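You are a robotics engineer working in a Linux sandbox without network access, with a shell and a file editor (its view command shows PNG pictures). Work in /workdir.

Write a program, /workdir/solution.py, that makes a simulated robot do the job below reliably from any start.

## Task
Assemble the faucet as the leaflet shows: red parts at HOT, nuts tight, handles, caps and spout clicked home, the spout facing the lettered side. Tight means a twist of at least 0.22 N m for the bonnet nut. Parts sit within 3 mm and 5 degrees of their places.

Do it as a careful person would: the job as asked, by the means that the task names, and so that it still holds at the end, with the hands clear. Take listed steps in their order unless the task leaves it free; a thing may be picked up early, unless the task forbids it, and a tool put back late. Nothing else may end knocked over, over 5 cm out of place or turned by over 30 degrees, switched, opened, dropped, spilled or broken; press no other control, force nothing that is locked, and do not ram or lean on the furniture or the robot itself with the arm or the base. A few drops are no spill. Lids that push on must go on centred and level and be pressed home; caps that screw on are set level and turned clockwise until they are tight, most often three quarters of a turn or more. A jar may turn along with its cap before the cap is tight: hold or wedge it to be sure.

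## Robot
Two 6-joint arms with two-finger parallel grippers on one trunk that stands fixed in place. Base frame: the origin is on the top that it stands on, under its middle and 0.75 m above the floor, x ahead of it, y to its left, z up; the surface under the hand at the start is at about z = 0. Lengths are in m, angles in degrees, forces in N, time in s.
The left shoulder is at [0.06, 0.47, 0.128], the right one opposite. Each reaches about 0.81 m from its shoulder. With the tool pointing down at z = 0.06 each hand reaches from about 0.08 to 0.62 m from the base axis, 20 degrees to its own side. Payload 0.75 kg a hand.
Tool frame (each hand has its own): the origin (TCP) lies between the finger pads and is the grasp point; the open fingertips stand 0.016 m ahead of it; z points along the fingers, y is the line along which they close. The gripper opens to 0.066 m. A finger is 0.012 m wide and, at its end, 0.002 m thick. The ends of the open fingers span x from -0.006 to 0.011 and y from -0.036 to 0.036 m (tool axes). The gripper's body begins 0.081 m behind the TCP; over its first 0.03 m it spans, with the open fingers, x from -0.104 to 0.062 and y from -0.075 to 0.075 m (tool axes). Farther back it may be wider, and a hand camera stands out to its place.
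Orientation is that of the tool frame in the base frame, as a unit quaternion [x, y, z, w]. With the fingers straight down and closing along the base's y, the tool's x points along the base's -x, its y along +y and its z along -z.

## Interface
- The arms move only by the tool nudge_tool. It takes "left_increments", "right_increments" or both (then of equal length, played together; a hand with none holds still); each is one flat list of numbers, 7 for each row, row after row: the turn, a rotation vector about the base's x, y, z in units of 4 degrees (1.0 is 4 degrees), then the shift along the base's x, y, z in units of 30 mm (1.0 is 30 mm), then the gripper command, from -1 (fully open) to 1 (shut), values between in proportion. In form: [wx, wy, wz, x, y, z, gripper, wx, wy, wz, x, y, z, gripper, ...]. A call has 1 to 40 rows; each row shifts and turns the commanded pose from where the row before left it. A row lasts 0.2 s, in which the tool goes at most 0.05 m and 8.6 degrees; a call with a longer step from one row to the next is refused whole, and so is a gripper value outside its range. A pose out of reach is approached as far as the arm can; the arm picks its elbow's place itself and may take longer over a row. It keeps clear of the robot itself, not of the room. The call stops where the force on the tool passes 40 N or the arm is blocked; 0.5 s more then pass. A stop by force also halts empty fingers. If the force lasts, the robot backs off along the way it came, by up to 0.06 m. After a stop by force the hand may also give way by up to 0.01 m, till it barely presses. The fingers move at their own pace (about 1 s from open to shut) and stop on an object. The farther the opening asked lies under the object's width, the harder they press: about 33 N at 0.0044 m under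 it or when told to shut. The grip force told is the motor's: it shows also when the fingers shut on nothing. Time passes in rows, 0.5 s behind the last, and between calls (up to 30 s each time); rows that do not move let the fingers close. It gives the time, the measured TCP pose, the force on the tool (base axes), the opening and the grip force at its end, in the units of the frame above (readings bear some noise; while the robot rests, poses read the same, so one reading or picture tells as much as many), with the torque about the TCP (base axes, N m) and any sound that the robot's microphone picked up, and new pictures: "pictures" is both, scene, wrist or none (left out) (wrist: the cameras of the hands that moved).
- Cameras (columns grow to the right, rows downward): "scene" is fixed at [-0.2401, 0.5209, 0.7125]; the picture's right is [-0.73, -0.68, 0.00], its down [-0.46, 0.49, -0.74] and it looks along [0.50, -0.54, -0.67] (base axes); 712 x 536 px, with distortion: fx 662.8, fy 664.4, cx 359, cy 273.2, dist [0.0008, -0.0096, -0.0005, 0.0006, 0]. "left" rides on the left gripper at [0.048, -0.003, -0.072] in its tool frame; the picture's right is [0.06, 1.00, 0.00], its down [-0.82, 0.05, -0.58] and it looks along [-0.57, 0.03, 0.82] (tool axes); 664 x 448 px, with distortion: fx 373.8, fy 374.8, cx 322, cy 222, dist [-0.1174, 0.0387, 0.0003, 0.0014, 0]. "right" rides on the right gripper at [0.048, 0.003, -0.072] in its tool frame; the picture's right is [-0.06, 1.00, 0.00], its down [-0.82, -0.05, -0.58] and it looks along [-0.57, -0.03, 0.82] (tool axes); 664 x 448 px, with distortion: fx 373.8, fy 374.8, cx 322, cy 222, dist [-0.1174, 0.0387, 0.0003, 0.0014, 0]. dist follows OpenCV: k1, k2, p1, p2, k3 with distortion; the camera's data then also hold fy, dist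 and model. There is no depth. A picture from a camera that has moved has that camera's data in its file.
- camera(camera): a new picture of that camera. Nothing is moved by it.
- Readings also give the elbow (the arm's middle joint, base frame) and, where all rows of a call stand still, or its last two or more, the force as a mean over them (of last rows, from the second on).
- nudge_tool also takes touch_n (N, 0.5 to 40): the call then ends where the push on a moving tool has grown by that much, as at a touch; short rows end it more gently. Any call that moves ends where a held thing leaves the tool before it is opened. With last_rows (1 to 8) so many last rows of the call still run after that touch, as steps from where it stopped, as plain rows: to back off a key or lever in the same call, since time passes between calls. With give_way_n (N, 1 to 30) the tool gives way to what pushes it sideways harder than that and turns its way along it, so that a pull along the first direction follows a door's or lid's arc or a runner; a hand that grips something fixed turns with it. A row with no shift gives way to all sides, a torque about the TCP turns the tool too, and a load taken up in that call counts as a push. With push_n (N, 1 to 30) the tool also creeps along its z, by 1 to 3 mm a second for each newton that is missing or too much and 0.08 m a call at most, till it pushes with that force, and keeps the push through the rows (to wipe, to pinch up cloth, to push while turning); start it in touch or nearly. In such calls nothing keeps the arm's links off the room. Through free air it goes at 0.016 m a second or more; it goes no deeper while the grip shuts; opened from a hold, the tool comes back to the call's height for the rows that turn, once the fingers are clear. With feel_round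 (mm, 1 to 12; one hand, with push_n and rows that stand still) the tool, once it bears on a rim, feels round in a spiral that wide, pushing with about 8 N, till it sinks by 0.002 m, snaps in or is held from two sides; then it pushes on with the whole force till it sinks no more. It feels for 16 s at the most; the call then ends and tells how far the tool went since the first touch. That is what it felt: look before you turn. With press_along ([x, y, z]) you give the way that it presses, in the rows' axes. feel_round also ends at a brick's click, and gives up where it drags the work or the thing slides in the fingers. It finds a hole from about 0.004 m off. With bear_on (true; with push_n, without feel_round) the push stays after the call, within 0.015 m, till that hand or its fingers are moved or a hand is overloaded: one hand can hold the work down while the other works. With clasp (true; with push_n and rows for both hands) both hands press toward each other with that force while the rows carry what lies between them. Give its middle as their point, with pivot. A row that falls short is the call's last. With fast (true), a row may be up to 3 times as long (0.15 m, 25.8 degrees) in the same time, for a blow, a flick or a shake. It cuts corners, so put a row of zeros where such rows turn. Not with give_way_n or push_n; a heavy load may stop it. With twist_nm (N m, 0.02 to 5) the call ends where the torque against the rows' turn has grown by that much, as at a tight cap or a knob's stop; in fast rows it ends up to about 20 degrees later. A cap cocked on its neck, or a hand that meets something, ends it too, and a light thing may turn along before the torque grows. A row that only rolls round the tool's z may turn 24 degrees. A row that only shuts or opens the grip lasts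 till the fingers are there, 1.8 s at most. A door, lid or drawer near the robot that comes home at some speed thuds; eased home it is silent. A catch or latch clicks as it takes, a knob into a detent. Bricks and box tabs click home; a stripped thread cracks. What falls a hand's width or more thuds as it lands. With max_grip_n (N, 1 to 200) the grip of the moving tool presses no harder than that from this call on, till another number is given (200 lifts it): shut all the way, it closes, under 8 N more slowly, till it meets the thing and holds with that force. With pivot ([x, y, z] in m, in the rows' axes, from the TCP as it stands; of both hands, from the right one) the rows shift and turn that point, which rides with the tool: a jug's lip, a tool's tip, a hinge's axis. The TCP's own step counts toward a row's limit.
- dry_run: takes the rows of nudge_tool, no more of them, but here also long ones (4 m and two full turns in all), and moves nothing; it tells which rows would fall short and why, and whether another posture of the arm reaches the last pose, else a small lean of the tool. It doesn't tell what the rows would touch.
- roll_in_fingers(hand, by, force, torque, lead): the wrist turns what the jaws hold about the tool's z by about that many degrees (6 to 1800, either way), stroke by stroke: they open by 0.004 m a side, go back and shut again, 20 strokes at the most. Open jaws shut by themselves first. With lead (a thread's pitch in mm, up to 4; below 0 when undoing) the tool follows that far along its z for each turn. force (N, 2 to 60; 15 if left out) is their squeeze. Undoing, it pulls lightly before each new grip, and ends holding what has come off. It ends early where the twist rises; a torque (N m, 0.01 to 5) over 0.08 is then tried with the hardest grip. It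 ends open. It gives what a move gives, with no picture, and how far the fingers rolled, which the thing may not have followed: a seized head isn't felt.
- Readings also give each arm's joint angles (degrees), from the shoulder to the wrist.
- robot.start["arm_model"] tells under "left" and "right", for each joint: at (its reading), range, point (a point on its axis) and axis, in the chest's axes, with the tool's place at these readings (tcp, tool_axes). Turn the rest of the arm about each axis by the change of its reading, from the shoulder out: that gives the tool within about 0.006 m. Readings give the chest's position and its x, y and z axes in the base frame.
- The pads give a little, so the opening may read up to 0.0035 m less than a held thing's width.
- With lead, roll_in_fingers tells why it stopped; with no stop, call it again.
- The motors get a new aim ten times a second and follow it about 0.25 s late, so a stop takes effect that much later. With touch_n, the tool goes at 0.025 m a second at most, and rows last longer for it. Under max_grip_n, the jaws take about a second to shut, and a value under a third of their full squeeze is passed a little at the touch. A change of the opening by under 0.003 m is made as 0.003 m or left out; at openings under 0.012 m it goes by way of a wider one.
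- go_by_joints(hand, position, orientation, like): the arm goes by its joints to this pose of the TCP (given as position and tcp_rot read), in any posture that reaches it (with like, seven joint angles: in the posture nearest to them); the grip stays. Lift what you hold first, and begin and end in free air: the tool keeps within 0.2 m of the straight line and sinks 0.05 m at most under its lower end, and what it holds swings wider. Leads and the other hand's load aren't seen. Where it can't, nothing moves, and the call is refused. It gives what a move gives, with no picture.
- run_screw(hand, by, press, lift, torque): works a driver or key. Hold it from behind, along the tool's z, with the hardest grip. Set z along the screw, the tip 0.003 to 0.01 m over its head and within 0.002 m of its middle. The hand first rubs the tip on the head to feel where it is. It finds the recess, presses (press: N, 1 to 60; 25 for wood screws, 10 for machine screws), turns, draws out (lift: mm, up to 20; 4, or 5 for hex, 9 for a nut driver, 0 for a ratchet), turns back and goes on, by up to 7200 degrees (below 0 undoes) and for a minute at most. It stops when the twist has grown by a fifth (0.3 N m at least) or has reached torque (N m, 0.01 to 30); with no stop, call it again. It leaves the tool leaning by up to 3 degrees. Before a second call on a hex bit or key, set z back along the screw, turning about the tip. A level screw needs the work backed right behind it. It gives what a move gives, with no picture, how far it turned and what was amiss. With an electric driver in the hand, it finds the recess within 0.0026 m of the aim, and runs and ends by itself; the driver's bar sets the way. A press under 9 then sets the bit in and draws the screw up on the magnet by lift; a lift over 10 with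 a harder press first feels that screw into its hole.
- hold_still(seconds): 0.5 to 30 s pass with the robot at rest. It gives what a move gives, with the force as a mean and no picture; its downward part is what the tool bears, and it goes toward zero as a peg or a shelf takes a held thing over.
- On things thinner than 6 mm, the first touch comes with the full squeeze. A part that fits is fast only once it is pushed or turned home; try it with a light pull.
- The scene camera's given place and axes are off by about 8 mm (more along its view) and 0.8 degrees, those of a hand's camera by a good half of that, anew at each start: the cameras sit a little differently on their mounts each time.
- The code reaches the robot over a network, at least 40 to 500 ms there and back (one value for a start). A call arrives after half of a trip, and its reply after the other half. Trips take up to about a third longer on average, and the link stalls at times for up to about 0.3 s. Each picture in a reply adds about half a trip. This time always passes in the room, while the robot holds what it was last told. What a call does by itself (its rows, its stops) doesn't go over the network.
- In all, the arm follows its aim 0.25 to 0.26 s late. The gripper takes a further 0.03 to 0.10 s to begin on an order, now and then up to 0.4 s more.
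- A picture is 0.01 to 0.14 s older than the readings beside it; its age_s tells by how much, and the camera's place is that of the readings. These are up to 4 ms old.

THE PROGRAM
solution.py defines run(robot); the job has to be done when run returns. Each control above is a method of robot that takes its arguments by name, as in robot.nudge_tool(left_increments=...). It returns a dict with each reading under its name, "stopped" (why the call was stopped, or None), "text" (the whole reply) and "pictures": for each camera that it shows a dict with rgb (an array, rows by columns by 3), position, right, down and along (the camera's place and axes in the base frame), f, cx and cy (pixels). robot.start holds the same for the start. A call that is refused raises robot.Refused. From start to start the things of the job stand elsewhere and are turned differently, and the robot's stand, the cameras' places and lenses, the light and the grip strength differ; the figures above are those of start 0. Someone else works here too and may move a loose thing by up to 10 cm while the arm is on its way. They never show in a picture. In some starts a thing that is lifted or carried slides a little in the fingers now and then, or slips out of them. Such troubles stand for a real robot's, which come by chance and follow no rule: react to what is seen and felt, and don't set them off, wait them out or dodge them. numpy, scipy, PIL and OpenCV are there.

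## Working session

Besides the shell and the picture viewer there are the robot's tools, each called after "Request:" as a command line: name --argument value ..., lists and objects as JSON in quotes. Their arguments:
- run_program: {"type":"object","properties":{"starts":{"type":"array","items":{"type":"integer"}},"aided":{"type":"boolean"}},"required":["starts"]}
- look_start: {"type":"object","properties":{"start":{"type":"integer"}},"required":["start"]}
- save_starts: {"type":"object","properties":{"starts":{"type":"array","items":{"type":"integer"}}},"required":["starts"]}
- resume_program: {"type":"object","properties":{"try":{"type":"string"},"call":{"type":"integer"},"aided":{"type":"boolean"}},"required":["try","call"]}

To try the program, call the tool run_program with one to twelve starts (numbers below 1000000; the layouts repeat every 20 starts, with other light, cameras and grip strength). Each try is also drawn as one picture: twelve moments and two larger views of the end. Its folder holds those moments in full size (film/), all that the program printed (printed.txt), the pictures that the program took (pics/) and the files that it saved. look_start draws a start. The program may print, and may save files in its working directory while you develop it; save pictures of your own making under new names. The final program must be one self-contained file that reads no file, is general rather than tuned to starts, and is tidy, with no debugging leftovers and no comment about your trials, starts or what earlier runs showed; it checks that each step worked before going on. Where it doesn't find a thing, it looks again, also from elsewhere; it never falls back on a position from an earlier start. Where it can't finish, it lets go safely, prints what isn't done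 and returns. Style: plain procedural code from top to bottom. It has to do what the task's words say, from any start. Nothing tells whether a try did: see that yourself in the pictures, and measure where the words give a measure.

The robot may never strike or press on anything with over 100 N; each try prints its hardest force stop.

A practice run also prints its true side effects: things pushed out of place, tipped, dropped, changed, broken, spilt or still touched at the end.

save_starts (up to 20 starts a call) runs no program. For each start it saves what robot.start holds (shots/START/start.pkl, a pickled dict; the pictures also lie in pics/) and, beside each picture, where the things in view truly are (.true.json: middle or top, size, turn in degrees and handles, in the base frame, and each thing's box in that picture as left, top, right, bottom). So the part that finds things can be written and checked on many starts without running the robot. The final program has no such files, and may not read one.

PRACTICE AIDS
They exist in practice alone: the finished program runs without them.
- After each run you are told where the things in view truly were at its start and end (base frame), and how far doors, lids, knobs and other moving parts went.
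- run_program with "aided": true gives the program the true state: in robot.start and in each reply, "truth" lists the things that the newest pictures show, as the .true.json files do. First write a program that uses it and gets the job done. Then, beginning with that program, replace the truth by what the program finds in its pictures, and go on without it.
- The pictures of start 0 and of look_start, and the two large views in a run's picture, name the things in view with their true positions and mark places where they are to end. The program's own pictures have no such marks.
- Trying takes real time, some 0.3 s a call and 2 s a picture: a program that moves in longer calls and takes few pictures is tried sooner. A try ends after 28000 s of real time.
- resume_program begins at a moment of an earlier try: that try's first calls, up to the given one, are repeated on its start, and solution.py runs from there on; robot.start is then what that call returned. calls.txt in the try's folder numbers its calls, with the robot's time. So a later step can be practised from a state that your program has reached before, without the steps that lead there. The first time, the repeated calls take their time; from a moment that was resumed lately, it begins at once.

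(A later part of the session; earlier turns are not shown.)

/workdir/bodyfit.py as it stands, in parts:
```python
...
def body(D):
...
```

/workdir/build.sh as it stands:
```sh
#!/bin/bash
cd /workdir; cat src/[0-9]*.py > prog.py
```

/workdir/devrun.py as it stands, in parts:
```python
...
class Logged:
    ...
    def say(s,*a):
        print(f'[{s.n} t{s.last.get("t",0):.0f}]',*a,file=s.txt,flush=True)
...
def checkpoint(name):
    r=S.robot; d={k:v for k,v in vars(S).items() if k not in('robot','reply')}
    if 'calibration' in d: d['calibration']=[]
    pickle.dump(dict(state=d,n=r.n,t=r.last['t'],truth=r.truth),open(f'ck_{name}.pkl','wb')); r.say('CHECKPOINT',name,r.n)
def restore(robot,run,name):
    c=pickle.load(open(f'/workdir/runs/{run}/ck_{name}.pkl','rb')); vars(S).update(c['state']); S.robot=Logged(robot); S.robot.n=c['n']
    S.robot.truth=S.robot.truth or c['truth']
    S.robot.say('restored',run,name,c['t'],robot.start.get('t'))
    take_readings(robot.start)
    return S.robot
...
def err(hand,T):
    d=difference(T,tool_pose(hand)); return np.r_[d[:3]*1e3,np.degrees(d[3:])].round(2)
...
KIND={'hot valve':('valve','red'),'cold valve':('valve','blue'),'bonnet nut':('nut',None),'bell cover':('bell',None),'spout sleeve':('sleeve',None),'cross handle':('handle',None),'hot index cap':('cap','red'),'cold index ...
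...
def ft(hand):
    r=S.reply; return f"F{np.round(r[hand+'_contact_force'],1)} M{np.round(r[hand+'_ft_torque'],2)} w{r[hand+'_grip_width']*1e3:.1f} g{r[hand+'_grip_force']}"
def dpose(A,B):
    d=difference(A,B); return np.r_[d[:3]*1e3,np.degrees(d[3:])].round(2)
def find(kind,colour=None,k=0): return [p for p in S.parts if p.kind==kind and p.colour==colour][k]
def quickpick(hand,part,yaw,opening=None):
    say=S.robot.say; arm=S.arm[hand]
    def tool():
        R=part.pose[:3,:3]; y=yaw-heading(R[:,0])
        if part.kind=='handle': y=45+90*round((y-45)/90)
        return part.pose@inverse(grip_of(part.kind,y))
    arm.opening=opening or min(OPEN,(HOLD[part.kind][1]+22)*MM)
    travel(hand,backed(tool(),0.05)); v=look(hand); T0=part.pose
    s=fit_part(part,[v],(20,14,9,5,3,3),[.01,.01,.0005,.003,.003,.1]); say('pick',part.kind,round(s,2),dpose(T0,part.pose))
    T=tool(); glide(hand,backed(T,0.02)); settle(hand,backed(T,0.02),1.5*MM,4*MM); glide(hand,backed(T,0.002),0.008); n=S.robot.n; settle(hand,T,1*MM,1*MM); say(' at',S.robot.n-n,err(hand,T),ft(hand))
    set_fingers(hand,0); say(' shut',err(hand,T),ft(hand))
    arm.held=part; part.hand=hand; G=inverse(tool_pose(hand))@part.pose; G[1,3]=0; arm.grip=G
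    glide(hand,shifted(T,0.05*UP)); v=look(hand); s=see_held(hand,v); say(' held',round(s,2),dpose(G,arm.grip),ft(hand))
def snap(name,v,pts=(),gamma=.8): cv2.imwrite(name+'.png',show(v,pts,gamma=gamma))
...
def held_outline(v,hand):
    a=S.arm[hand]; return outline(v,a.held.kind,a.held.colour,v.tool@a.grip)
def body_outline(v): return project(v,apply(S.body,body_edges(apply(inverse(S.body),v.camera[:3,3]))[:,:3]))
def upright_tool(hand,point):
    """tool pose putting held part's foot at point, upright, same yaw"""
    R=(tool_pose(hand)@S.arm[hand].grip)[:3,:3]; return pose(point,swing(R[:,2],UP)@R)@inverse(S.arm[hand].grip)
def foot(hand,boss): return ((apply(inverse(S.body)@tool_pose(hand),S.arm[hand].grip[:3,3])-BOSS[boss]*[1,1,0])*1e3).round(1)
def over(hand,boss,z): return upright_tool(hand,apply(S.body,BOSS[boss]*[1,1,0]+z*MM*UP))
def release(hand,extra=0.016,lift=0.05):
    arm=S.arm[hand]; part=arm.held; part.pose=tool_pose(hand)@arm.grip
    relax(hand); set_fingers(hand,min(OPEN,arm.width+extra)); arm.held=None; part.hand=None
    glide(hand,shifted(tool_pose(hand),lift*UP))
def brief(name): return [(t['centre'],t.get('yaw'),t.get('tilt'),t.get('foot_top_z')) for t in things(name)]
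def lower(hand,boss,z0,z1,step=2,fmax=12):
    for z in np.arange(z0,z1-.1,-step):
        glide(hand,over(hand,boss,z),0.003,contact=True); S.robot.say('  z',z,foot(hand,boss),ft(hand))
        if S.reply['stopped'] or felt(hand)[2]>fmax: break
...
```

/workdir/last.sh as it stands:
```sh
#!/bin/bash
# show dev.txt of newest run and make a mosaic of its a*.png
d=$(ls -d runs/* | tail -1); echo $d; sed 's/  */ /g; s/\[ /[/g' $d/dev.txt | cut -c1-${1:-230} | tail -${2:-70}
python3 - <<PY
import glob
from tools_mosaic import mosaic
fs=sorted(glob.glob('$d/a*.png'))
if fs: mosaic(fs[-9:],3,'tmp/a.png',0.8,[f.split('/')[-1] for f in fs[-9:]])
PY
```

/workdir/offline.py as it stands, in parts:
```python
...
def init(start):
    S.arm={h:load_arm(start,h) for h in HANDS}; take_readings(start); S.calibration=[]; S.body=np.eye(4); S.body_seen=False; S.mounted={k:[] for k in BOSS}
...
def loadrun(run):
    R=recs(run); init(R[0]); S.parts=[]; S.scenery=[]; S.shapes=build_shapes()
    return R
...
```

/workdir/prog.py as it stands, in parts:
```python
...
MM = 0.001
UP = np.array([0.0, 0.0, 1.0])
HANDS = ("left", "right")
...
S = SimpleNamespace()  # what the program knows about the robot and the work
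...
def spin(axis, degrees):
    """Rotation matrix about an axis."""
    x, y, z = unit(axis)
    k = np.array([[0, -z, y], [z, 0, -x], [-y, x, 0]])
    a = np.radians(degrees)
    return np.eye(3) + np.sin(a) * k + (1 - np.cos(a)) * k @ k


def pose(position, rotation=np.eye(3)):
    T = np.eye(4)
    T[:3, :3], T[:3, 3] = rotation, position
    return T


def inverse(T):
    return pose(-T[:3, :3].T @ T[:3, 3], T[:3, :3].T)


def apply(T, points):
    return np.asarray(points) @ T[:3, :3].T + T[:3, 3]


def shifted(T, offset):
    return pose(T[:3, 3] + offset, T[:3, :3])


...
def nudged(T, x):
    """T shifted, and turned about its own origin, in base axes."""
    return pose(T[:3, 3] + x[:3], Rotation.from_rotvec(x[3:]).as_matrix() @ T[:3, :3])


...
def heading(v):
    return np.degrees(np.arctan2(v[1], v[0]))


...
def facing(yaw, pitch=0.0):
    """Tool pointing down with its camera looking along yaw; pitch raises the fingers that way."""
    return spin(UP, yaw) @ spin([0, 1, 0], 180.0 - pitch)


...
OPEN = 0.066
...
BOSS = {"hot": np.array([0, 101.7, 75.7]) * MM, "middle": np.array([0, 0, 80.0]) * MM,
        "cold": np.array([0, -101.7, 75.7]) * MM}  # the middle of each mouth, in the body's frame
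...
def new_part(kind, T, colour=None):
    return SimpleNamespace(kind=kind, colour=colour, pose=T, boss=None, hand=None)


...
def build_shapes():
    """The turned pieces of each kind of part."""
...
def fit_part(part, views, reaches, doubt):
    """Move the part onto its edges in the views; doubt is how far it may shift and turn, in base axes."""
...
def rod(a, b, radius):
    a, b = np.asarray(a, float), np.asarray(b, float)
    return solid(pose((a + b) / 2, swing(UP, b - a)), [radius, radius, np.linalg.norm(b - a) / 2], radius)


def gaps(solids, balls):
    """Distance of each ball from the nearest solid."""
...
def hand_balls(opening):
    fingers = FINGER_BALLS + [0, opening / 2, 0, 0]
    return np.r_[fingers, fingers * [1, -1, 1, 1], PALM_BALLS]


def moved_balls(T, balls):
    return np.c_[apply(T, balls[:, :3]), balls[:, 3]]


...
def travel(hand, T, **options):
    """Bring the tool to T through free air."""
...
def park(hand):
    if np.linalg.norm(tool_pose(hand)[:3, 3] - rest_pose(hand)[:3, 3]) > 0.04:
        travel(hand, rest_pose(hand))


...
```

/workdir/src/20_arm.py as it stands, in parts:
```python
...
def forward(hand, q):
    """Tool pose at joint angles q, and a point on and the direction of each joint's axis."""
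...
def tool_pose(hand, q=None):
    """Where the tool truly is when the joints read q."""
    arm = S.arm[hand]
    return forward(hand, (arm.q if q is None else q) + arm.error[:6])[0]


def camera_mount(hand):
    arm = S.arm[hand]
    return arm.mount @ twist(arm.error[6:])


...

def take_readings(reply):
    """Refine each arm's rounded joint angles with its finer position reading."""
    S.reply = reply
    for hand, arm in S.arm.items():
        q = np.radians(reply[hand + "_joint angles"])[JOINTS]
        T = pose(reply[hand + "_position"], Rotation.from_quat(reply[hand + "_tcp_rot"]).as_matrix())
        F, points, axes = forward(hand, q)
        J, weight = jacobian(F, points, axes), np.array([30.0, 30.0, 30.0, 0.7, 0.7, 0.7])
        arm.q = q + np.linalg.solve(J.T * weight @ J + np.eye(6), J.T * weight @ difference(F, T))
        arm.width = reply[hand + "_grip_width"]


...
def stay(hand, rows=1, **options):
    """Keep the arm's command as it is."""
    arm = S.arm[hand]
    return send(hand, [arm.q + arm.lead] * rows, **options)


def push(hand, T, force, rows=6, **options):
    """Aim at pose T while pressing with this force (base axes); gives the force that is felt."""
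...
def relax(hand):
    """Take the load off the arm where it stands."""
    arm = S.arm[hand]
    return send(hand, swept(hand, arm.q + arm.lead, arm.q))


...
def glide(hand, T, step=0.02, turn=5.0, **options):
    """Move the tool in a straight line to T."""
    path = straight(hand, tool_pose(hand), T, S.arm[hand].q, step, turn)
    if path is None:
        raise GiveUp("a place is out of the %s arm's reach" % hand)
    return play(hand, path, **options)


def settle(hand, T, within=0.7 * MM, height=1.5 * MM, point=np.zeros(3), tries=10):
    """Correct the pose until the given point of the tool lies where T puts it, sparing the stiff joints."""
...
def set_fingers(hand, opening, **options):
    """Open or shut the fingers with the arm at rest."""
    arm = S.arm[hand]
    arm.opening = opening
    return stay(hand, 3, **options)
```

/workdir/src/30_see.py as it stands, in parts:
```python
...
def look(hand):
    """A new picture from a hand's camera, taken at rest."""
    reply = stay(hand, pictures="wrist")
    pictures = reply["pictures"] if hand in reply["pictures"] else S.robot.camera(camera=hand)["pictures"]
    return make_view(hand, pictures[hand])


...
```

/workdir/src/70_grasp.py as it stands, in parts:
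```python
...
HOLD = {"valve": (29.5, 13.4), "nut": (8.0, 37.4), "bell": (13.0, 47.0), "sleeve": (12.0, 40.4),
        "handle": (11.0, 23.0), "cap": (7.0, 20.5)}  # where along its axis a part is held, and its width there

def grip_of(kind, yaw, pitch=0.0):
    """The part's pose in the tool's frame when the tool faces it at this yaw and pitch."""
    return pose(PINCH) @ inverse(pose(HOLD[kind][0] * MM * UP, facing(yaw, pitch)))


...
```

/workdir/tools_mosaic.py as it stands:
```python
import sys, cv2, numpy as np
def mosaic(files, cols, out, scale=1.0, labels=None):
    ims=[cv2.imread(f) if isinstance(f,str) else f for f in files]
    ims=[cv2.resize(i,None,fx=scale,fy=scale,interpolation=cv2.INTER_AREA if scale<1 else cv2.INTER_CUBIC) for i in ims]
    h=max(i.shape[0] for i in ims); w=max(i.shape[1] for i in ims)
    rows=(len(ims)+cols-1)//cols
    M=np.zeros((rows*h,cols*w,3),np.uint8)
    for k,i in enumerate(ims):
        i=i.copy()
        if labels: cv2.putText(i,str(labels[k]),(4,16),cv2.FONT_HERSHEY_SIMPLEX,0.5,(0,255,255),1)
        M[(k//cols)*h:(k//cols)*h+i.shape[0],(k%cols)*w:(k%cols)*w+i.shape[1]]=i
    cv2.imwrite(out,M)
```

```bash
cd /workdir && ./last.sh 400; cat > tmp/t.py <<'EOF'
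from devrun import *
import glob,collections
out=pickle.load(open(sorted(glob.glob('runs/*/probe.pkl'))[-1],'rb'))
print(collections.Counter((h,f and f[1]) for h,q,T,f in out))
for h in HANDS:
    ok=np.degrees([q for hh,q,T,f in out if hh==h and not f]); print(h,ok.min(0),ok.max(0))
k=0
for h,q,T,f in out:
    if f and not np.degrees(f[0][0])>75:
        k+=1
        if k<50: print(h,np.degrees(f[0]).round(),np.degrees(q).round(),T[:3,3],f[1][:40])
print(k)
print(sorted(round(np.degrees(f[0][0]),1) for h,q,T,f in out if f and np.degrees(f[0][0])>75 and h=='left')[:5])
EOF
python3 - < tmp/t.py | sed 's/  */ /g'
```

```text
runs/015_start0
[127 t321] restored 010_start0 tight 320.7 320.7
[129 t326] [[-175. 175.]
 [-104. 70.]
 [2. 178.]
 [-175. 175.]
 [-105. 126.]
 [-175. 175.]] [[-175. 175.]
 [-104. 70.]
 [2. 178.]
 [-175. 175.]
 [-105. 126.]
 [-175. 175.]]
Counter({('right', None): 291, ('left', None): 267, ('left', "the arm would meet the robot's body"): 83, ('right', "the arm would meet the robot's body"): 59})
left [ -58.06 -51.49 32. -156.66 16.22 -171.38] [ 74.83 66.64 158.29 129.18 121. 171.86]
right [ -62.43 -59.9 31.02 -116.74 21.16 -171.2 ] [ 77.21 63.41 172.87 153.19 120.76 171.33]
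left [ -51. -11. 141. 11. 98. -136.] [ -67. -11. 152. 14. 97. -168.] [0.12 0.47 0.1 ] the arm would meet the robot's body
left [ 24. -16. 143. 11. 73. -116.] [ 23. -18. 161. 15. 64. -159.] [0.1 0.4 0.02] the arm would meet the robot's body
left [ 54. -38. 156. -2. 61. 20.] [ 58. -42. 167. -2. 55. 20.] [0.11 0.39 0.02] the arm would meet the robot's body
left [ 29. -35. 149. -9. 75. -17.] [ 30. -42. 169. -11. 66. -29.] [0.11 0.48 0.02] the arm would meet the robot's body
left [ 21. -8. 150. -30. 71. 138.] [ 20. -7. 162. -36. 64. 161.] [0.14 0.55 0.02] the arm would meet the robot's body
left [ 65. 35. 121. 113. 69. -154.] [ 67. 37. 122. 117. 68. -160.] [ 0.1 -0. 0.02] the arm would meet the robot's body
left [ 48. -20. 156. 19. 46. 73.] [ 48. -20. 156. 19. 46. 73.] [0.13 0.32 0.02] the arm would meet the robot's body
left [ 5. -22. 156. -2. 46. 152.] [ 5. -22. 156. -2. 46. 152.] [0.22 0.46 0.02] the arm would meet the robot's body
left [-70. -45. 118. 2. 115. -83.] [-134. -67. 139. 5. 122. -155.] [0.09 0.47 0.2 ] the arm would meet the robot's body
left [-19. -46. 149. 8. 87. 43.] [-22. -49. 154. 9. 85. 44.] [0.14 0.46 0.1 ] the arm would meet the robot's body
left [ -21. 5. 150. 42. 71. -138.] [ -30. 9. 162. 51. 65. -171.] [0.18 0.38 0.02] the arm would meet the robot's body
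left [-67. -35. 119. 16. 100. 57.] [-121. -48. 138. 27. 98. 75.] [0.1 0.59 0.2 ] the arm would meet the robot's body
left [-15. -39. 151. 4. 78. 28.] [-27. -48. 170. 6. 70. 28.] [0.1 0.46 0.02] the arm would meet the robot's body
left [ -2. -23. 150. -8. 64. 143.] [ -6. -25. 160. -9. 58. 161.] [0.15 0.5 0.02] the arm would meet the robot's body
left [ -59. 3. 148. 41. 63. -152.] [ -59. 3. 148. 41. 63. -152.] [0.24 0.54 0.02] the arm would meet the robot's body
left [ 1. -18. 149. 36. 120. -152.] [ 1. -18. 149. 36. 120. -152.] [0.09 0.37 0.2 ] the arm would meet the robot's body
left [ 33. 14. 149. 49. 70. -164.] [ 33. 14. 149. 49. 70. -164.] [0.09 0.28 0.02] the arm would meet the robot's body
left [-21. -18. 153. -2. 45. 121.] [-21. -18. 153. -2. 45. 121.] [0.22 0.54 0.02] the arm would meet the robot's body
left [ 6. -27. 152. -19. 57. 99.] [ 3. -29. 163. -21. 50. 111.] [0.18 0.52 0.02] the arm would meet the robot's body
left [ -68. -27. 122. 11. 106. -118.] [ -87. -31. 129. 14. 107. -146.] [0.11 0.58 0.2 ] the arm would meet the robot's body
left [ -69. -10. 147. 45. 83. -134.] [ -76. -10. 151. 49. 82. -145.] [0.23 0.55 0.1 ] the arm would meet the robot's body
left [ 11. -50. 161. -10. 58. 33.] [ 8. -56. 172. -11. 51. 34.] [0.16 0.48 0.02] the arm would meet the robot's body
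left [ 25. -3. 146. -19. 64. -20.] [ 25. -3. 146. -19. 64. -20.] [0.21 0.46 0.02] the arm would meet the robot's body
left [ 5. -36. 162. 7. 42. 142.] [ 4. -38. 167. 8. 37. 150.] [0.2 0.44 0.02] the arm would meet the robot's body
left [ 35. -33. 146. 5. 93. -146.] [ 36. -36. 152. 6. 92. -165.] [0.08 0.42 0.1 ] the arm would meet the robot's body
left [ 37. -29. 161. -41. 51. -58.] [ 38. -31. 169. -45. 45. -67.] [0.21 0.48 0.02] the arm would meet the robot's body
left [ 74. -27. 155. -4. 65. -2.] [ 80. -29. 162. -4. 61. -6.] [0.08 0.4 0.02] the arm would meet the robot's body
left [-28. -14. 148. -26. 65. -25.] [-36. -15. 158. -29. 59. -33.] [0.09 0.59 0.02] the arm would meet the robot's body
left [-29. -35. 150. -2. 64. -73.] [-43. -41. 166. -2. 54. -97.] [0.13 0.54 0.02] the arm would meet the robot's body
left [ 72. -14. 144. -14. 93. 168.] [ 72. -14. 144. -14. 93. 168.] [0.13 0.41 0.1 ] the arm would meet the robot's body
left [ 15. -14. 151. 7. 56. -155.] [ 15. -14. 151. 7. 56. -155.] [0.19 0.41 0.02] the arm would meet the robot's body
left [ -68. -14. 155. 53. 79. -143.] [ -68. -14. 155. 53. 79. -143.] [0.25 0.52 0.1 ] the arm would meet the robot's body
right [ -8. -62. 150. -3. 92. 112.] [-11. -67. 157. -3. 90. 121.] [ 0.1 -0.48 0.1 ] the arm would meet the robot's body
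right [ -68. -1. 144. 22. 72. -134.] [ -83. 1. 152. 26. 68. -158.] [ 0.16 -0.55 0.02] the arm would meet the robot's body
right [ -69. -37. 109. 3. 120. -131.] [ -79. -40. 111. 4. 122. -148.] [ 0.1 -0.55 0.3 ] the arm would meet the robot's body
right [-36. -20. 144. 0. 78. 14.] [-58. -23. 164. 2. 69. 9.] [ 0.09 -0.48 0.02] the arm would meet the robot's body
right [ -45. -14. 150. 12. 54. -127.] [ -47. -14. 152. 12. 53. -133.] [ 0.19 -0.56 0.02] the arm would meet the robot's body
right [-69. -28. 139. -1. 87. -92.] [-132. -39. 172. 1. 77. -171.] [ 0.09 -0.46 0.02] the arm would meet the robot's body
right [-31. -41. 151. -11. 84. -26.] [-31. -41. 151. -11. 84. -26.] [ 0.12 -0.54 0.1 ] the arm would meet the robot's body
right [ -26. -18. 153. -3. 45. -125.] [ -26. -18. 153. -3. 45. -125.] [ 0.21 -0.55 0.02] the arm would meet the robot's body
right [ -35. -29. 152. -3. 57. -126.] [ -44. -32. 162. -3. 50. -150.] [ 0.14 -0.56 0.02] the arm would meet the robot's body
right [-17. -17. 150. -12. 59. -20.] [-20. -17. 154. -13. 56. -23.] [ 0.17 -0.54 0.02] the arm would meet the robot's body
right [ -8. -55. 150. 9. 92. 60.] [-11. -60. 157. 10. 91. 63.] [ 0.11 -0.43 0.1 ] the arm would meet the robot's body
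right [-14. -27. 151. -3. 56. 65.] [-21. -29. 161. -3. 49. 71.] [ 0.18 -0.52 0.02] the arm would meet the robot's body
right [ 36. -21. 156. -3. 46. -37.] [ 36. -21. 156. -3. 46. -37.] [ 0.19 -0.38 0.02] the arm would meet the robot's body
right [ 36. -16. 146. -10. 74. 0.] [ 38. -17. 160. -11. 67. -7.] [ 0.12 -0.46 0.02] the arm would meet the robot's body
right [ -8. -34. 146. 3. 94. -146.] [ -12. -36. 152. 3. 93. -165.] [ 0.11 -0.46 0.1 ] the arm would meet the robot's body
right [ 12. -25. 147. 17. 74. 37.] [ 7. -30. 168. 24. 63. 40.] [ 0.1 -0.39 0.02] the arm would meet the robot's body
right [ 35. -38. 149. -3. 69. 86.] [ 37. -46. 168. -3. 58. 104.] [ 0.12 -0.42 0.02] the arm would meet the robot's body
58
[np.float64(76.8), np.float64(76.9), np.float64(76.9), np.float64(76.9), np.float64(77.0)]
```

```bash
cd /workdir
cat > tmp/t.py <<'EOF'
from devrun import *
import glob,json
for s in range(20):
    T={}
    for f in glob.glob(f'shots/{s}/pics/*.true.json'):
        for t in json.load(open(f))['things']:
            T[(t['name'],tuple(t['centre']))]=t
    b=[t for t in T.values() if t['name']=='faucet body'][0]
    row=[]
    for t in T.values():
        if t['name'] in KIND:
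            c=np.array(t['centre']); h=1 if c[1]>b['centre'][1] else -1
            d=np.hypot(c[0]-.06,c[1]-.47*h); be=np.degrees(np.arctan2((.47*h-c[1])*h,c[0]-.06))
            if d<0.22 or d>0.5 or be>70: row.append(f"{KIND[t['name']][0]}{'L' if h>0 else 'R'} d{d:.2f} b{be:.0f}")
    print(s,b['centre'][:2],b['yaw'],sum(t['name'] in KIND for t in T.values()),row)
EOF
python3 - < tmp/t.py | sed 's/  */ /g'
```

```text
0 [0.26, -0.02] -90.0 12 ['bellL d0.18 b57', 'sleeveR d0.17 b28', 'capR d0.20 b55']
1 [0.31, -0.07] -90.0 12 ['valveL d0.55 b49', 'sleeveR d0.16 b7', 'capR d0.19 b28']
2 [0.31, -0.07] -90.0 12 ['sleeveR d0.21 b41']
3 [0.31, -0.07] -90.0 11 ['bellL d0.51 b43']
4 [0.324, -0.067] -84.0 12 ['sleeveR d0.18 b28', 'capR d0.21 b43']
5 [0.275, -0.112] -96.0 12 ['valveL d0.50 b52', 'sleeveR d0.18 b-21', 'capR d0.15 b23', 'capR d0.18 b39']
6 [0.321, 0.036] -89.0 12 ['bellL d0.20 b24']
7 [0.31, 0.03] -90.0 12 ['sleeveR d0.17 b33']
8 [0.31, -0.07] -90.0 12 ['sleeveR d0.17 b-4']
9 [0.31, -0.07] -90.0 12 ['bellL d0.53 b41', 'sleeveR d0.21 b3']
10 [0.31, -0.07] -90.0 11 ['valveL d0.54 b31']
11 [0.31, -0.12] -90.0 12 ['valveL d0.52 b57', 'bellL d0.53 b49', 'sleeveR d0.16 b-22', 'capR d0.21 b39']
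12 [0.31, -0.07] -90.0 10 ['bellL d0.51 b45']
13 [0.31, -0.07] -90.0 12 ['sleeveR d0.21 b43', 'capR d0.21 b15']
14 [0.31, -0.07] -90.0 11 ['capR d0.20 b33']
15 [0.26, -0.12] -90.0 11 ['sleeveR d0.20 b-15', 'capR d0.14 b33']
16 [0.282, -0.108] -93.0 11 ['bellL d0.56 b50', 'sleeveR d0.17 b59', 'handleR d0.19 b-11', 'capR d0.20 b46']
17 [0.31, -0.07] -90.0 11 ['valveL d0.56 b33', 'sleeveR d0.16 b-4']
18 [0.31, -0.07] -90.0 12 ['sleeveR d0.19 b8']
19 [0.31, 0.03] -90.0 12 ['valveL d0.21 b39']
```

```bash
cd /workdir && cat > tmp/t.py <<'EOF'
from devrun import *
import offline,glob
R=offline.loadrun('009_start0') if 0 else None
st=pickle.load(open('shots/0/start.pkl','rb')); offline.init(st)
out=pickle.load(open(sorted(glob.glob('runs/*/probe.pkl'))[-1],'rb'))
rows=[]
for h,q,T,f in out:
    if f: q=f[0]
    if not -60<np.degrees(q[0])<75: continue
    T,j,a=forward(h,q); foot=S.arm[h].points[0]*[1,1,0]
    b=moved_balls(T,hand_balls(0.066))
    g1=gaps(np.array([rod(foot,foot+0.15*UP,0.05)]),b).min(); g2=gaps(np.array([rod(j[1],j[2],0.03)]),b).min()
    if min(g1,g2)<0.075 or f: rows.append((bool(f),round(g1*1e3),round(g2*1e3),round(np.degrees(q[2])),round(np.hypot(*(T[:2,3]-foot[:2]))*1e3),round(np.hypot(*(j[4,:2]-foot[:2]))*1e3)))
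for r in sorted(rows): print(*[int(x) for x in r],end=' | ')
print(); print(S.arm['left'].points, forward('left',S.arm['left'].q)[1])
EOF
python3 - < tmp/t.py | sed 's/  */ /g'
```

```text
0 -2 22 158 139 93 | 0 6 28 173 216 91 | 0 7 28 153 174 174 | 0 10 33 162 162 100 | 0 15 40 158 164 99 | 0 23 44 149 139 139 | 0 33 42 136 84 96 | 0 35 36 136 62 62 | 0 35 42 135 83 103 | 0 36 56 168 258 120 | 0 39 45 134 109 232 | 0 39 60 144 147 194 | 0 43 67 146 162 161 | 0 45 49 144 174 173 | 0 45 73 157 181 160 | 0 48 68 149 197 197 | 0 51 68 129 101 199 | 0 52 76 146 181 166 | 0 58 82 149 184 200 | 0 59 81 149 152 204 | 0 59 88 155 208 177 | 0 61 80 162 238 136 | 0 61 85 131 136 135 | 0 62 72 142 188 187 | 0 65 88 141 189 189 | 0 66 91 133 112 112 | 0 67 91 148 196 215 | 0 69 94 130 146 145 | 0 72 95 151 214 149 | 0 73 97 136 148 242 | 0 74 97 146 193 215 | 0 74 108 142 155 243 | 0 75 100 152 212 184 | 1 -24 -8 150 65 65 | 1 -24 -5 150 69 86 | 1 -19 4 158 80 48 | 1 -13 12 149 88 117 | 1 -7 18 162 161 115 | 1 -5 19 151 94 131 | 1 -4 19 146 71 160 | 1 -3 14 157 107 71 | 1 -2 22 146 79 163 | 1 6 28 141 93 232 | 1 6 36 161 133 89 | 1 7 33 156 119 80 | 1 8 28 156 157 156 | 1 10 36 144 94 214 | 1 14 38 151 105 137 | 1 15 36 155 111 155 | 1 18 41 156 130 128 | 1 19 43 149 142 142 | 1 20 40 155 151 173 | 1 21 46 150 151 149 | 1 22 45 154 131 132 | 1 24 52 161 178 130 | 1 26 47 151 147 189 | 1 27 12 149 103 192 | 1 31 61 156 166 161 | 1 32 53 152 167 162 | 1 33 56 149 124 151 | 1 34 54 150 151 204 | 1 36 58 147 144 183 | 1 37 61 150 154 154 | 1 38 59 150 140 177 | 1 38 59 152 158 158 | 1 40 61 151 165 165 | 1 43 69 150 171 214 | 1 43 73 149 141 197 | 1 48 71 154 152 152 | 1 49 70 143 151 214 | 1 49 70 150 167 195 | 1 49 72 144 127 202 | 1 49 74 153 177 175 | 1 50 71 146 132 206 | 1 52 78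 156 161 161 | 1 52 85 149 187 220 | 1 53 74 148 166 199 | 1 54 77 153 175 175 | 1 58 85 150 154 190 | 1 59 86 148 187 220 | 1 59 93 146 155 226 | 1 259 217 121 472 345 | 
[[0.06 0.47 0.08]
 [0.06 0.47 0.13]
 [0.1 0.43 0.43]
 [0.22 0.28 0.47]
 [0.29 0.21 0.49]
 [0.29 0.21 0.39]] [[0.06 0.47 0.08]
 [0.06 0.47 0.13]
 [0.1 0.43 0.43]
 [0.22 0.28 0.47]
 [0.29 0.21 0.49]
 [0.29 0.21 0.39]]
```

```bash
cd /workdir && python3 - <<'EOF'
import re
s=open('devrun.py').read()
s=s.replace("""def quickpick(hand,part,yaw,opening=None):""","""def quickpick(hand,part,yaw,opening=None,pitch=0):""")
s=s.replace("""        if part.kind=='handle': y=45+90*round((y-45)/90)
        return part.pose@inverse(grip_of(part.kind,y))""","""        return part.pose@inverse(grip_of(part.kind,y,pitch))""")
s+='''
def over_yaw(hand,boss,z,yaw):
    """held part upright over the boss with the tool facing yaw"""
    T=over(hand,boss,z); p=apply(S.body,BOSS[boss]*[1,1,0]); R=spin(UP,yaw-heading(np.cross(T[:3,1],UP)))
    return pose(p)@pose([0,0,0],R)@pose(-p)@T
'''
open('devrun.py','w').write(s)
s=open('src/70_grasp.py').read()
s=s.replace('"handle": (11.0, 23.0)','"handle": (25.7, 9.4)')
open('src/70_grasp.py','w').write(s)
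s=open('src/20_arm.py').read()
s=s.replace("""        take_readings(reply)
        arm.lead = np.zeros(6) if""","""        take_readings(reply)
        if "out of reach" in reply["text"] and not reply["stopped"]:
            reply["stopped"] = "out of reach"
        arm.lead = np.zeros(6) if""")
open('src/20_arm.py','w').write(s)
EOF
./build.sh
cat > solution.py <<'EOF'
import sys; sys.path.insert(0,'/workdir')
from devrun import *
def run(robot):
    r=restore(robot,'010_start0','tight'); S.shapes=build_shapes(); say=r.say
    hand='left'; arm=S.arm[hand]; arm.lead*=0; arm.opening=arm.width
    nut=arm.held; nut.hand=None; arm.held=None; nut.pose=S.body@pose(BOSS['hot']*[1,1,0]+0.065*UP)
    glide(hand,shifted(tool_pose(hand),0.06*UP))
    part=max([p for p in S.parts if p.kind=='bell'],key=lambda p:p.pose[0,3]); quickpick(hand,part,-130)
    v=look(hand); snap('a1',v,[held_outline(v,hand)])
    travel(hand,over_yaw(hand,'hot',135,-60)); v=look(hand); snap('a2',v,[held_outline(v,hand),body_outline(v)])
    glide(hand,over(hand,'hot',90),0.008); settle(hand,over(hand,'hot',86),0.5*MM,1.5*MM,arm.grip[:3,3]); say(foot(hand,'hot'))
    lower(hand,'hot',82,48,3)
    relax(hand); say(foot(hand,'hot'),ft(hand)); v=look(hand); snap('a3',v,[held_outline(v,hand)]); say(brief('bell cover'))
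    release(hand); v=look(hand); snap('a4',v); say(brief('bell cover')); park(hand); checkpoint('bell')
    hand='right'; arm=S.arm[hand]
    part=min([p for p in S.parts if p.kind=='handle'],key=lambda p:p.pose[0,3]); quickpick(hand,part,102-45,0.024,15)
    v=look(hand); snap('a5',v,[held_outline(v,hand)]); say(brief('cross handle'))
    travel(hand,over_yaw(hand,'hot',135,45)); v=look(hand); snap('a6',v,[held_outline(v,hand),body_outline(v)]); say(brief('cross handle'))
    checkpoint('handle')
EOF
```

```text
(no output)
```

Request:
resume_program --try "010_start0" --call 127 --aided true

```text
start 0: the program ran to its end; ended at 393 s after 57 calls; force stops 0; side effects: fc handle0 is still touched; picture: runs/016_start0/film.png
truly, at the start (base frame, m): faucet body middle [0.26, -0.02, 0.04], turned -90.0 degrees; hot valve middle [0.354, 0.219, 0.035], turned -68.0 degrees; bell cover middle [0.415, 0.171, 0.026], turned -165.0 degrees; cold valve middle [0.185, 0.178, 0.035], turned 103.0 degrees; bell cover middle [0.158, 0.317, 0.024], turned -9.0 degrees; spout sleeve middle [0.206, -0.391, 0.02], turned -83.0 degrees; bonnet nut middle [0.279, 0.159, 0.016], turned 32.0 degrees; cross handle middle [0.268, -0.214, 0.021], turned 102.0 degrees; hot index cap middle [0.174, -0.305, 0.015], turned -168.0 degrees; bonnet nut middle [0.285, 0.235, 0.016], turned -23.0 degrees; cross handle middle [0.319, -0.381, 0.021], turned -112.0 degrees; cold index cap middle [0.15, -0.238, 0.007], turned 45.0 degrees; gooseneck spout middle [0.388, -0.277, 0.104], turned 1.0 degrees; faucet valve board middle [0.295, 0.27, 0.004], turned -90.0 degrees; faucet leaflet middle [0.565, -0.023, 0.133], turned -90.0 degrees; faucet trim board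 middle [0.298, -0.304, 0.015], turned -89.0 degrees
truly, at the end (base frame, m): faucet body middle [0.26, -0.02, 0.04], turned -90.0 degrees; hot valve middle [0.261, 0.081, 0.083], turned -68.0 degrees; bell cover middle [0.261, 0.081, 0.074], turned -94.0 degrees; cold valve middle [0.185, 0.178, 0.035], turned 103.0 degrees; bell cover middle [0.158, 0.317, 0.024], turned -9.0 degrees; spout sleeve middle [0.206, -0.391, 0.02], turned -83.0 degrees; bonnet nut middle [0.279, 0.159, 0.016], turned 32.0 degrees; cross handle middle [0.261, 0.083, 0.137], turned 91.0 degrees; hot index cap middle [0.174, -0.305, 0.015], turned -168.0 degrees; bonnet nut middle [0.261, 0.082, 0.073], turned -58.0 degrees; cross handle middle [0.319, -0.381, 0.021], turned -112.0 degrees; cold index cap middle [0.15, -0.238, 0.007], turned 45.0 degrees; gooseneck spout middle [0.388, -0.277, 0.104], turned 1.0 degrees; faucet valve board middle [0.295, 0.27, 0.004], turned -90.0 degrees; faucet leaflet middle [0.565, -0.023, 0.133], turned -90.0 degrees; checked towel middle [0.591, 0.454, 0.019], its own corners [[0.552, 0.556, 0.001], [0.498, 0.461, 0.001], [0.669, 0.401, 0.01], [0.672, 0.435, 0.001]], 22% lying open
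```

```bash
cd /workdir && ./last.sh 300
```

```text
runs/016_start0
[127 t321] restored 010_start0 tight 320.7 320.7
[130 t327] pick bell 0.63 [-1.71 4.39 0.19 0.01 -0.05 0.1 ]
[135 t331] at 1 [0.28 -0.5 -0.55 -0.25 -0.12 0.04] F[-0.7 -0.4 1.4] M[0.08 0.09 0. ] w66.0 g0.1
[136 t333] shut [0.29 -0.61 -1.12 -0.24 -0.13 0.02] F[-1.5 0.7 1.6] M[-0.12 -0.16 -0.02] w47.4 g33.0
[138 t335] held 0.53 [0.13 -0.07 -0.25 -0.11 -0.12 0. ] F[0.5 -0.2 -2.9] M[-0.1 -0.07 0.01] w47.4 g33.5
[147 t348] [0.1 0.4 84.8]
[148 t348] z 82.0 [-0.6 -0.6 82.6] F[1.9 -1.3 0.2] M[0.11 0.02 0.02] w47.4 g32.5
[149 t350] z 79.0 [-0.6 0.1 80.4] F[0.7 0.5 1.6] M[0.1 0.04 0. ] w47.4 g33.0
[150 t351] z 76.0 [-0.3 0.1 77.5] F[-0.3 0.9 1.5] M[0.11 0.05 0.03] w47.4 g32.5
[151 t352] z 73.0 [-0.3 0.1 74.8] F[0. 0.7 1.6] M[0.1 0.05 0.02] w47.4 g32.7
[152 t353] z 70.0 [-0.4 0.1 71.5] F[1.2 0.2 1.3] M[0.1 0.05 0.02] w47.4 g32.1
[153 t354] z 67.0 [-0.2 -0. 68.7] F[1. 0. 1.6] M[0.09 0.06 0. ] w47.4 g32.5
[154 t355] z 64.0 [-0.3 0.1 65.3] F[0.3 -0.9 1.5] M[0.11 0.06 0.05] w47.4 g32.5
[155 t356] z 61.0 [-0.3 0.1 62.2] F[-0.6 -0.8 1.7] M[0.09 0.03 -0.01] w47.4 g32.1
[156 t357] z 58.0 [-0.3 0.3 59.6] F[0.1 0. 0.8] M[0.09 0.03 0.03] w47.4 g33.2
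[157 t358] z 55.0 [-0.1 0.1 57.4] F[-1.2 3.7 1.4] M[0.13 0.05 -0.01] w47.4 g33.0
[158 t359] z 52.0 [0.1 -0.1 56.9] F[-0.7 2.6 15.7] M[0.33 0.08 -0.01] w47.4 g32.8
[159 t360] [0. -0. 56.8] F[1.5 -1.7 -1.8] M[-0.05 -0.05 0. ] w47.3 g33.0
[160 t361] [([0.261, 0.081, 0.074], -94.0, 0, [0.056, 0.091]), ([0.158, 0.317, 0.024], -9.0, 18, [-0.001, 0.049])]
[164 t365] [([0.261, 0.081, 0.074], -94.0, 0, [0.056, 0.091]), ([0.158, 0.317, 0.024], -9.0, 18, [-0.001, 0.049])]
[165 t369] CHECKPOINT bell 165
[167 t373] pick handle 0.45 [-0.34 0.68 -0.24 -0.02 0. 1.8 ]
[178 t383] at 3 [0.62 0.29 -0.55 -0.13 -0.06 -0.08] F[0.9 2.1 -1.7] M[0.05 -0.07 0.01] w24.3 g0.1
[179 t385] shut [0.65 -0.03 -0.37 -0.01 0. -0.04] F[1.8 1.7 1. ] M[-0.05 0.04 -0.02] w19.3 g33.1
[181 t387] held 0.48 [2.11 -0.03 -0.28 0.11 4.36 -0.24] F[-0.6 0.1 -3. ] M[0.06 -0.03 0.01] w19.3 g32.8
[182 t388] [([0.268, -0.214, 0.072], 103.0, 1, [0.058, 0.085]), ([0.319, -0.381, 0.021], -112.0, 0, [0.008, 0.035])]
[184 t393] [([0.261, 0.083, 0.137], 91.0, 4, [0.121, 0.153]), ([0.319, -0.381, 0.021], -112.0, 0, [0.008, 0.035])]
[184 t393] CHECKPOINT handle 184
```

View /workdir/tmp/a.png

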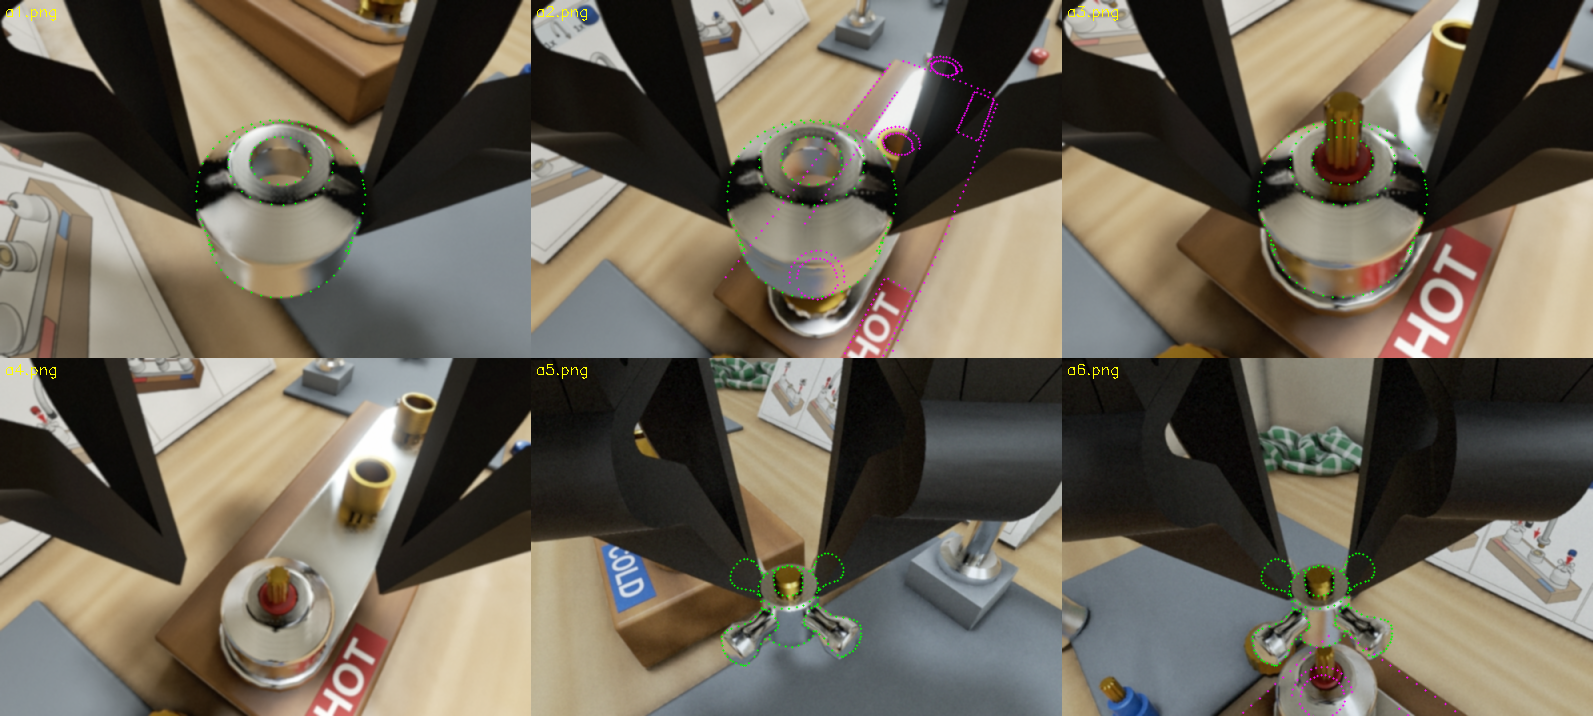

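```bash
cd /workdir
cat > solution.py <<'EOF'
import sys; sys.path.insert(0,'/workdir')
from devrun import *
def run(robot):
    r=restore(robot,'016_start0','handle'); S.shapes=build_shapes(); say=r.say
    hand='right'; arm=S.arm[hand]
    arm.grip=nudged(arm.grip,np.r_[-2.1*MM,0,0,0,-np.radians(4.3),0])
    v=look(hand); inner=SimpleNamespace(**vars(v)); inner.camera=camera_mount(hand); p=new_part('handle',arm.grip)
    s=fit_part(p,[inner],(9,5,3,3),[3*MM,.3*MM,.3*MM,.0005,.0005,.05]); say(s,dpose(arm.grip,p.pose)); arm.grip=p.pose
    glide(hand,over(hand,'hot',118),0.008); settle(hand,over(hand,'hot',115),0.4*MM,1.5*MM,arm.grip[:3,3]); say(foot(hand,'hot'))
    v=look(hand); snap('a1',v,[held_outline(v,hand)]); say(brief('cross handle')[:1])
    lower(hand,'hot',112,88,2,6)
    v=look(hand); snap('a2',v,[held_outline(v,hand)]); say(brief('cross handle')[:1])
    for f in (5,10,15,20,25):
        T=upright_tool(hand,(tool_pose(hand)@arm.grip)[:3,3]); T=over(hand,'hot',foot(hand,'hot')[2])
        push(hand,T,-f*UP); stay(hand,2); say(f,foot(hand,'hot'),ft(hand))
    v=look(hand); snap('a3',v,[held_outline(v,hand)]); say(brief('cross handle')[:1])
    relax(hand); say(foot(hand,'hot'),ft(hand))
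    release(hand); v=look(hand); snap('a4',v); say(brief('cross handle')[:1]); checkpoint('handleon')
EOF
```

```text
(no output)
```

Request:
resume_program --try "016_start0" --call 184 --aided true

```text
start 0: the program ran to its end; ended at 436 s after 39 calls; force stops 0; side effects: none; picture: runs/017_start0/film.png
truly, at the start (base frame, m): faucet body middle [0.26, -0.02, 0.04], turned -90.0 degrees; hot valve middle [0.354, 0.219, 0.035], turned -68.0 degrees; bell cover middle [0.415, 0.171, 0.026], turned -165.0 degrees; cold valve middle [0.185, 0.178, 0.035], turned 103.0 degrees; bell cover middle [0.158, 0.317, 0.024], turned -9.0 degrees; spout sleeve middle [0.206, -0.391, 0.02], turned -83.0 degrees; bonnet nut middle [0.279, 0.159, 0.016], turned 32.0 degrees; cross handle middle [0.268, -0.214, 0.021], turned 102.0 degrees; hot index cap middle [0.174, -0.305, 0.015], turned -168.0 degrees; bonnet nut middle [0.285, 0.235, 0.016], turned -23.0 degrees; cross handle middle [0.319, -0.381, 0.021], turned -112.0 degrees; cold index cap middle [0.15, -0.238, 0.007], turned 45.0 degrees; gooseneck spout middle [0.388, -0.277, 0.104], turned 1.0 degrees; faucet valve board middle [0.295, 0.27, 0.004], turned -90.0 degrees; faucet leaflet middle [0.565, -0.023, 0.133], turned -90.0 degrees; faucet trim board middle [0.298, -0.304, 0.015], turned -89.0 degrees
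truly, at the end (base frame, m): faucet body middle [0.26, -0.02, 0.04], turned -90.0 degrees; hot valve middle [0.26, 0.081, 0.083], turned -68.0 degrees; bell cover middle [0.261, 0.081, 0.074], turned -94.0 degrees; cold valve middle [0.185, 0.178, 0.035], turned 103.0 degrees; bell cover middle [0.158, 0.317, 0.024], turned -9.0 degrees; spout sleeve middle [0.206, -0.391, 0.02], turned -83.0 degrees; bonnet nut middle [0.279, 0.159, 0.016], turned 32.0 degrees; cross handle middle [0.26, 0.081, 0.109], turned 88.0 degrees; hot index cap middle [0.174, -0.305, 0.015], turned -168.0 degrees; bonnet nut middle [0.26, 0.082, 0.073], turned -58.0 degrees; cross handle middle [0.319, -0.381, 0.021], turned -112.0 degrees; cold index cap middle [0.15, -0.238, 0.007], turned 45.0 degrees; gooseneck spout middle [0.388, -0.277, 0.104], turned 1.0 degrees; faucet valve board middle [0.295, 0.27, 0.004], turned -90.0 degrees; faucet leaflet middle [0.565, -0.023, 0.133], turned -90.0 degrees; checked towel middle [0.591, 0.454, 0.019], its own corners [[0.552, 0.556, 0.001], [0.498, 0.461, 0.001], [0.669, 0.401, 0.01], [0.672, 0.435, 0.001]], 22% lying open
```

```bash
cd /workdir && ./last.sh 300
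```

```text
runs/017_start0
[184 t393] restored 016_start0 handle 392.6 392.6
[185 t394] 0.44214321453063216 [1.04 -0.05 0.01 -0. -0. 0.8 ]
[196 t404] [0.8 -0.5 118.2]
[197 t404] [([0.259, 0.081, 0.131], 90.0, 1, [0.117, 0.145])]
[198 t406] z 112.0 [-0.9 0.2 111.7] F[2. 7.1 1.2] M[-0.09 0.02 0. ] w19.3 g33.0
[199 t407] z 110.0 [-1. 0.3 110.8] F[2. 7.8 0.4] M[-0.07 0.02 -0.03] w19.3 g32.9
[200 t408] z 108.0 [-0.9 0.6 109.9] F[1.4 7.7 1.4] M[-0.09 0.06 -0.04] w19.3 g33.1
[201 t408] z 106.0 [2. -0.4 107.8] F[2.8 7.7 2.3] M[-0.08 0.02 0. ] w19.3 g32.6
[202 t410] z 104.0 [1.9 -0.6 104.1] F[3.7 7. 0.2] M[0.01 -0.08 -0.01] w19.3 g32.9
[203 t410] z 102.0 [1.7 -0.4 99.1] F[2.7 7.4 1.4] M[-0.04 -0.05 -0.04] w19.3 g32.7
[204 t411] z 100.0 [1.9 -0.4 98.4] F[1.8 2.7 -0.9] M[0.13 -0.1 -0.02] w19.3 g32.7
[205 t412] z 98.0 [1.9 -0.4 98.4] F[3. 3.4 1.2] M[0.03 -0.06 0.01] w19.3 g32.9
[206 t413] z 96.0 [2.1 0. 97.4] F[2.6 6.1 9.3] M[-0.09 0.1 0.01] w19.3 g32.7
[207 t414] [([0.26, 0.082, 0.111], 89.0, 0, [0.097, 0.124])]
[209 t417] 5 [1.7 -0.5 97.6] F[5.4 9.3 4.5] M[0.31 -0.18 0.02] w19.3 g33.1
[211 t420] 10 [1.8 -1.2 97.1] F[8.7 15.7 10.7] M[0.21 -0.04 0.02] w19.3 g32.9
[213 t423] 15 [-0.6 -2.8 94.2] F[8.9 17.8 17.5] M[0.14 -0.05 -0.01] w19.3 g33.0
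[215 t426] 20 [-1. -3. 94.] F[10.3 21.1 21.8] M[0.22 -0.11 0.02] w19.3 g33.0
[217 t429] 25 [-1.2 -3.1 94.1] F[12. 21. 23.6] M[0.39 -0.14 0.06] w19.3 g32.8
[218 t430] [([0.26, 0.08, 0.109], 88.0, 8, [0.091, 0.128])]
[219 t431] [-1.1 -2.9 94.1] F[2.6 6.2 1.5] M[-0.18 0.13 0.03] w19.3 g32.9
[223 t436] [([0.26, 0.081, 0.109], 88.0, 0, [0.096, 0.123])]
[223 t436] CHECKPOINT handleon 223
```

View /workdir/tmp/a.png

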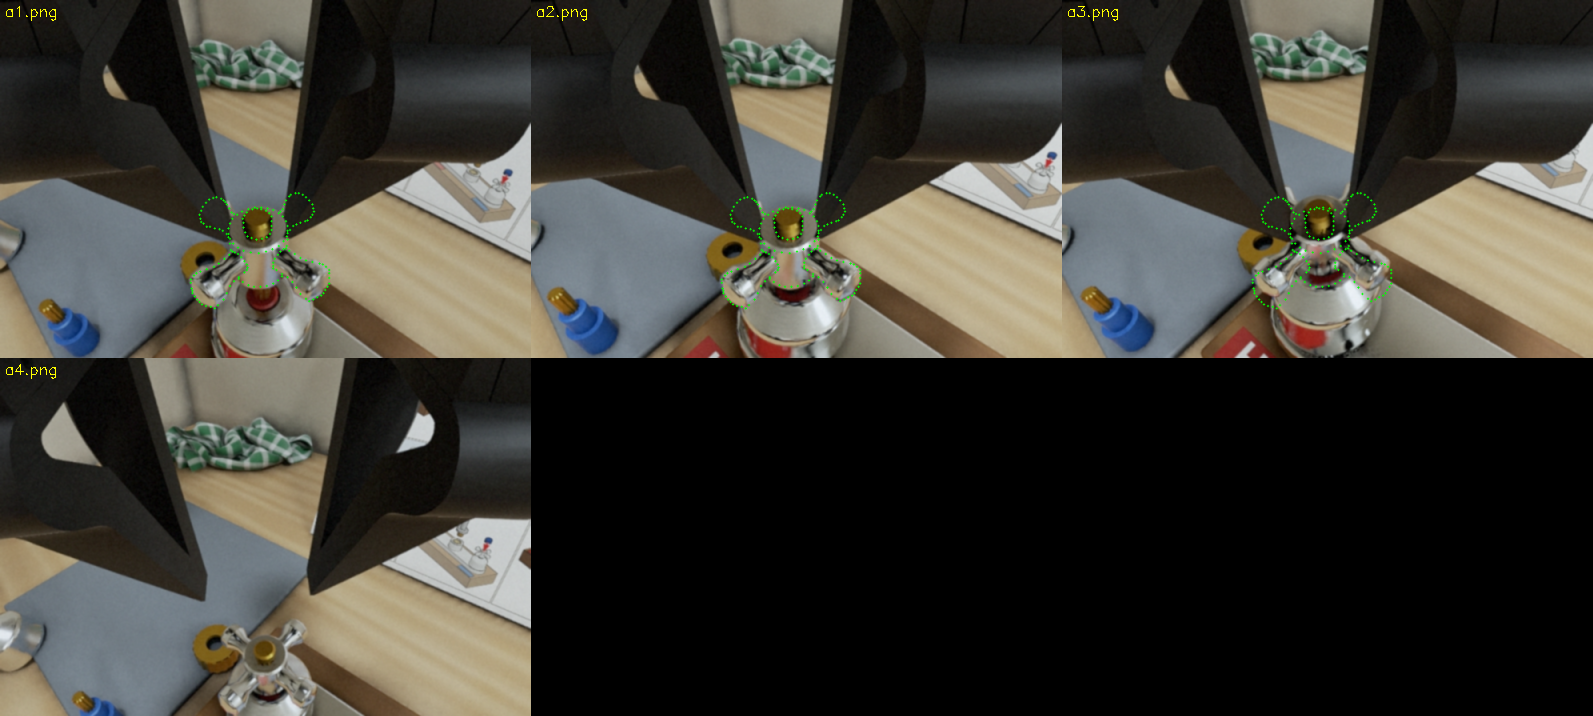

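```bash
cd /workdir && cat > solution.py <<'EOF'
import sys; sys.path.insert(0,'/workdir')
from devrun import *
def run(robot):
    r=restore(robot,'017_start0','handleon'); S.shapes=build_shapes(); say=r.say
    park('right'); hand='left'; arm=S.arm[hand]; arm.opening=0.003
    top=apply(S.body,BOSS['hot']*[1,1,0]+123*MM*UP); tip=np.array([2.3,0,16.3])*MM
    T=pose(top,facing(-60))@pose(-tip)
    travel(hand,shifted(T,0.03*UP)); glide(hand,shifted(T,0.006*UP)); say(settle(hand,shifted(T,0.004*UP),0.5*MM,1.5*MM,tip),err(hand,T),ft(hand))
    v=look(hand); snap('a1',v); checkpoint('above')
    glide(hand,shifted(T,-0.003*UP),0.003,touch_n=3,contact=True); say(err(hand,T),ft(hand))
    for f in (4,8,12,16,20,24,28,32):
        Tn=shifted(T,(tool_pose(hand)[2,3]-T[2,3])*UP)
        push(hand,Tn,-f*UP,2); stay(hand,2); say(f,err(hand,T),ft(hand))
    v=look(hand); snap('a2',v); say(brief('cross handle')[:1])
    relax(hand); say(err(hand,T),ft(hand)); glide(hand,shifted(T,0.04*UP)); set_fingers(hand,OPEN);  v=look(hand); snap('a3',v); say(brief('cross handle')[:1]); checkpoint('pressed')
EOF
```

```text
(no output)
```

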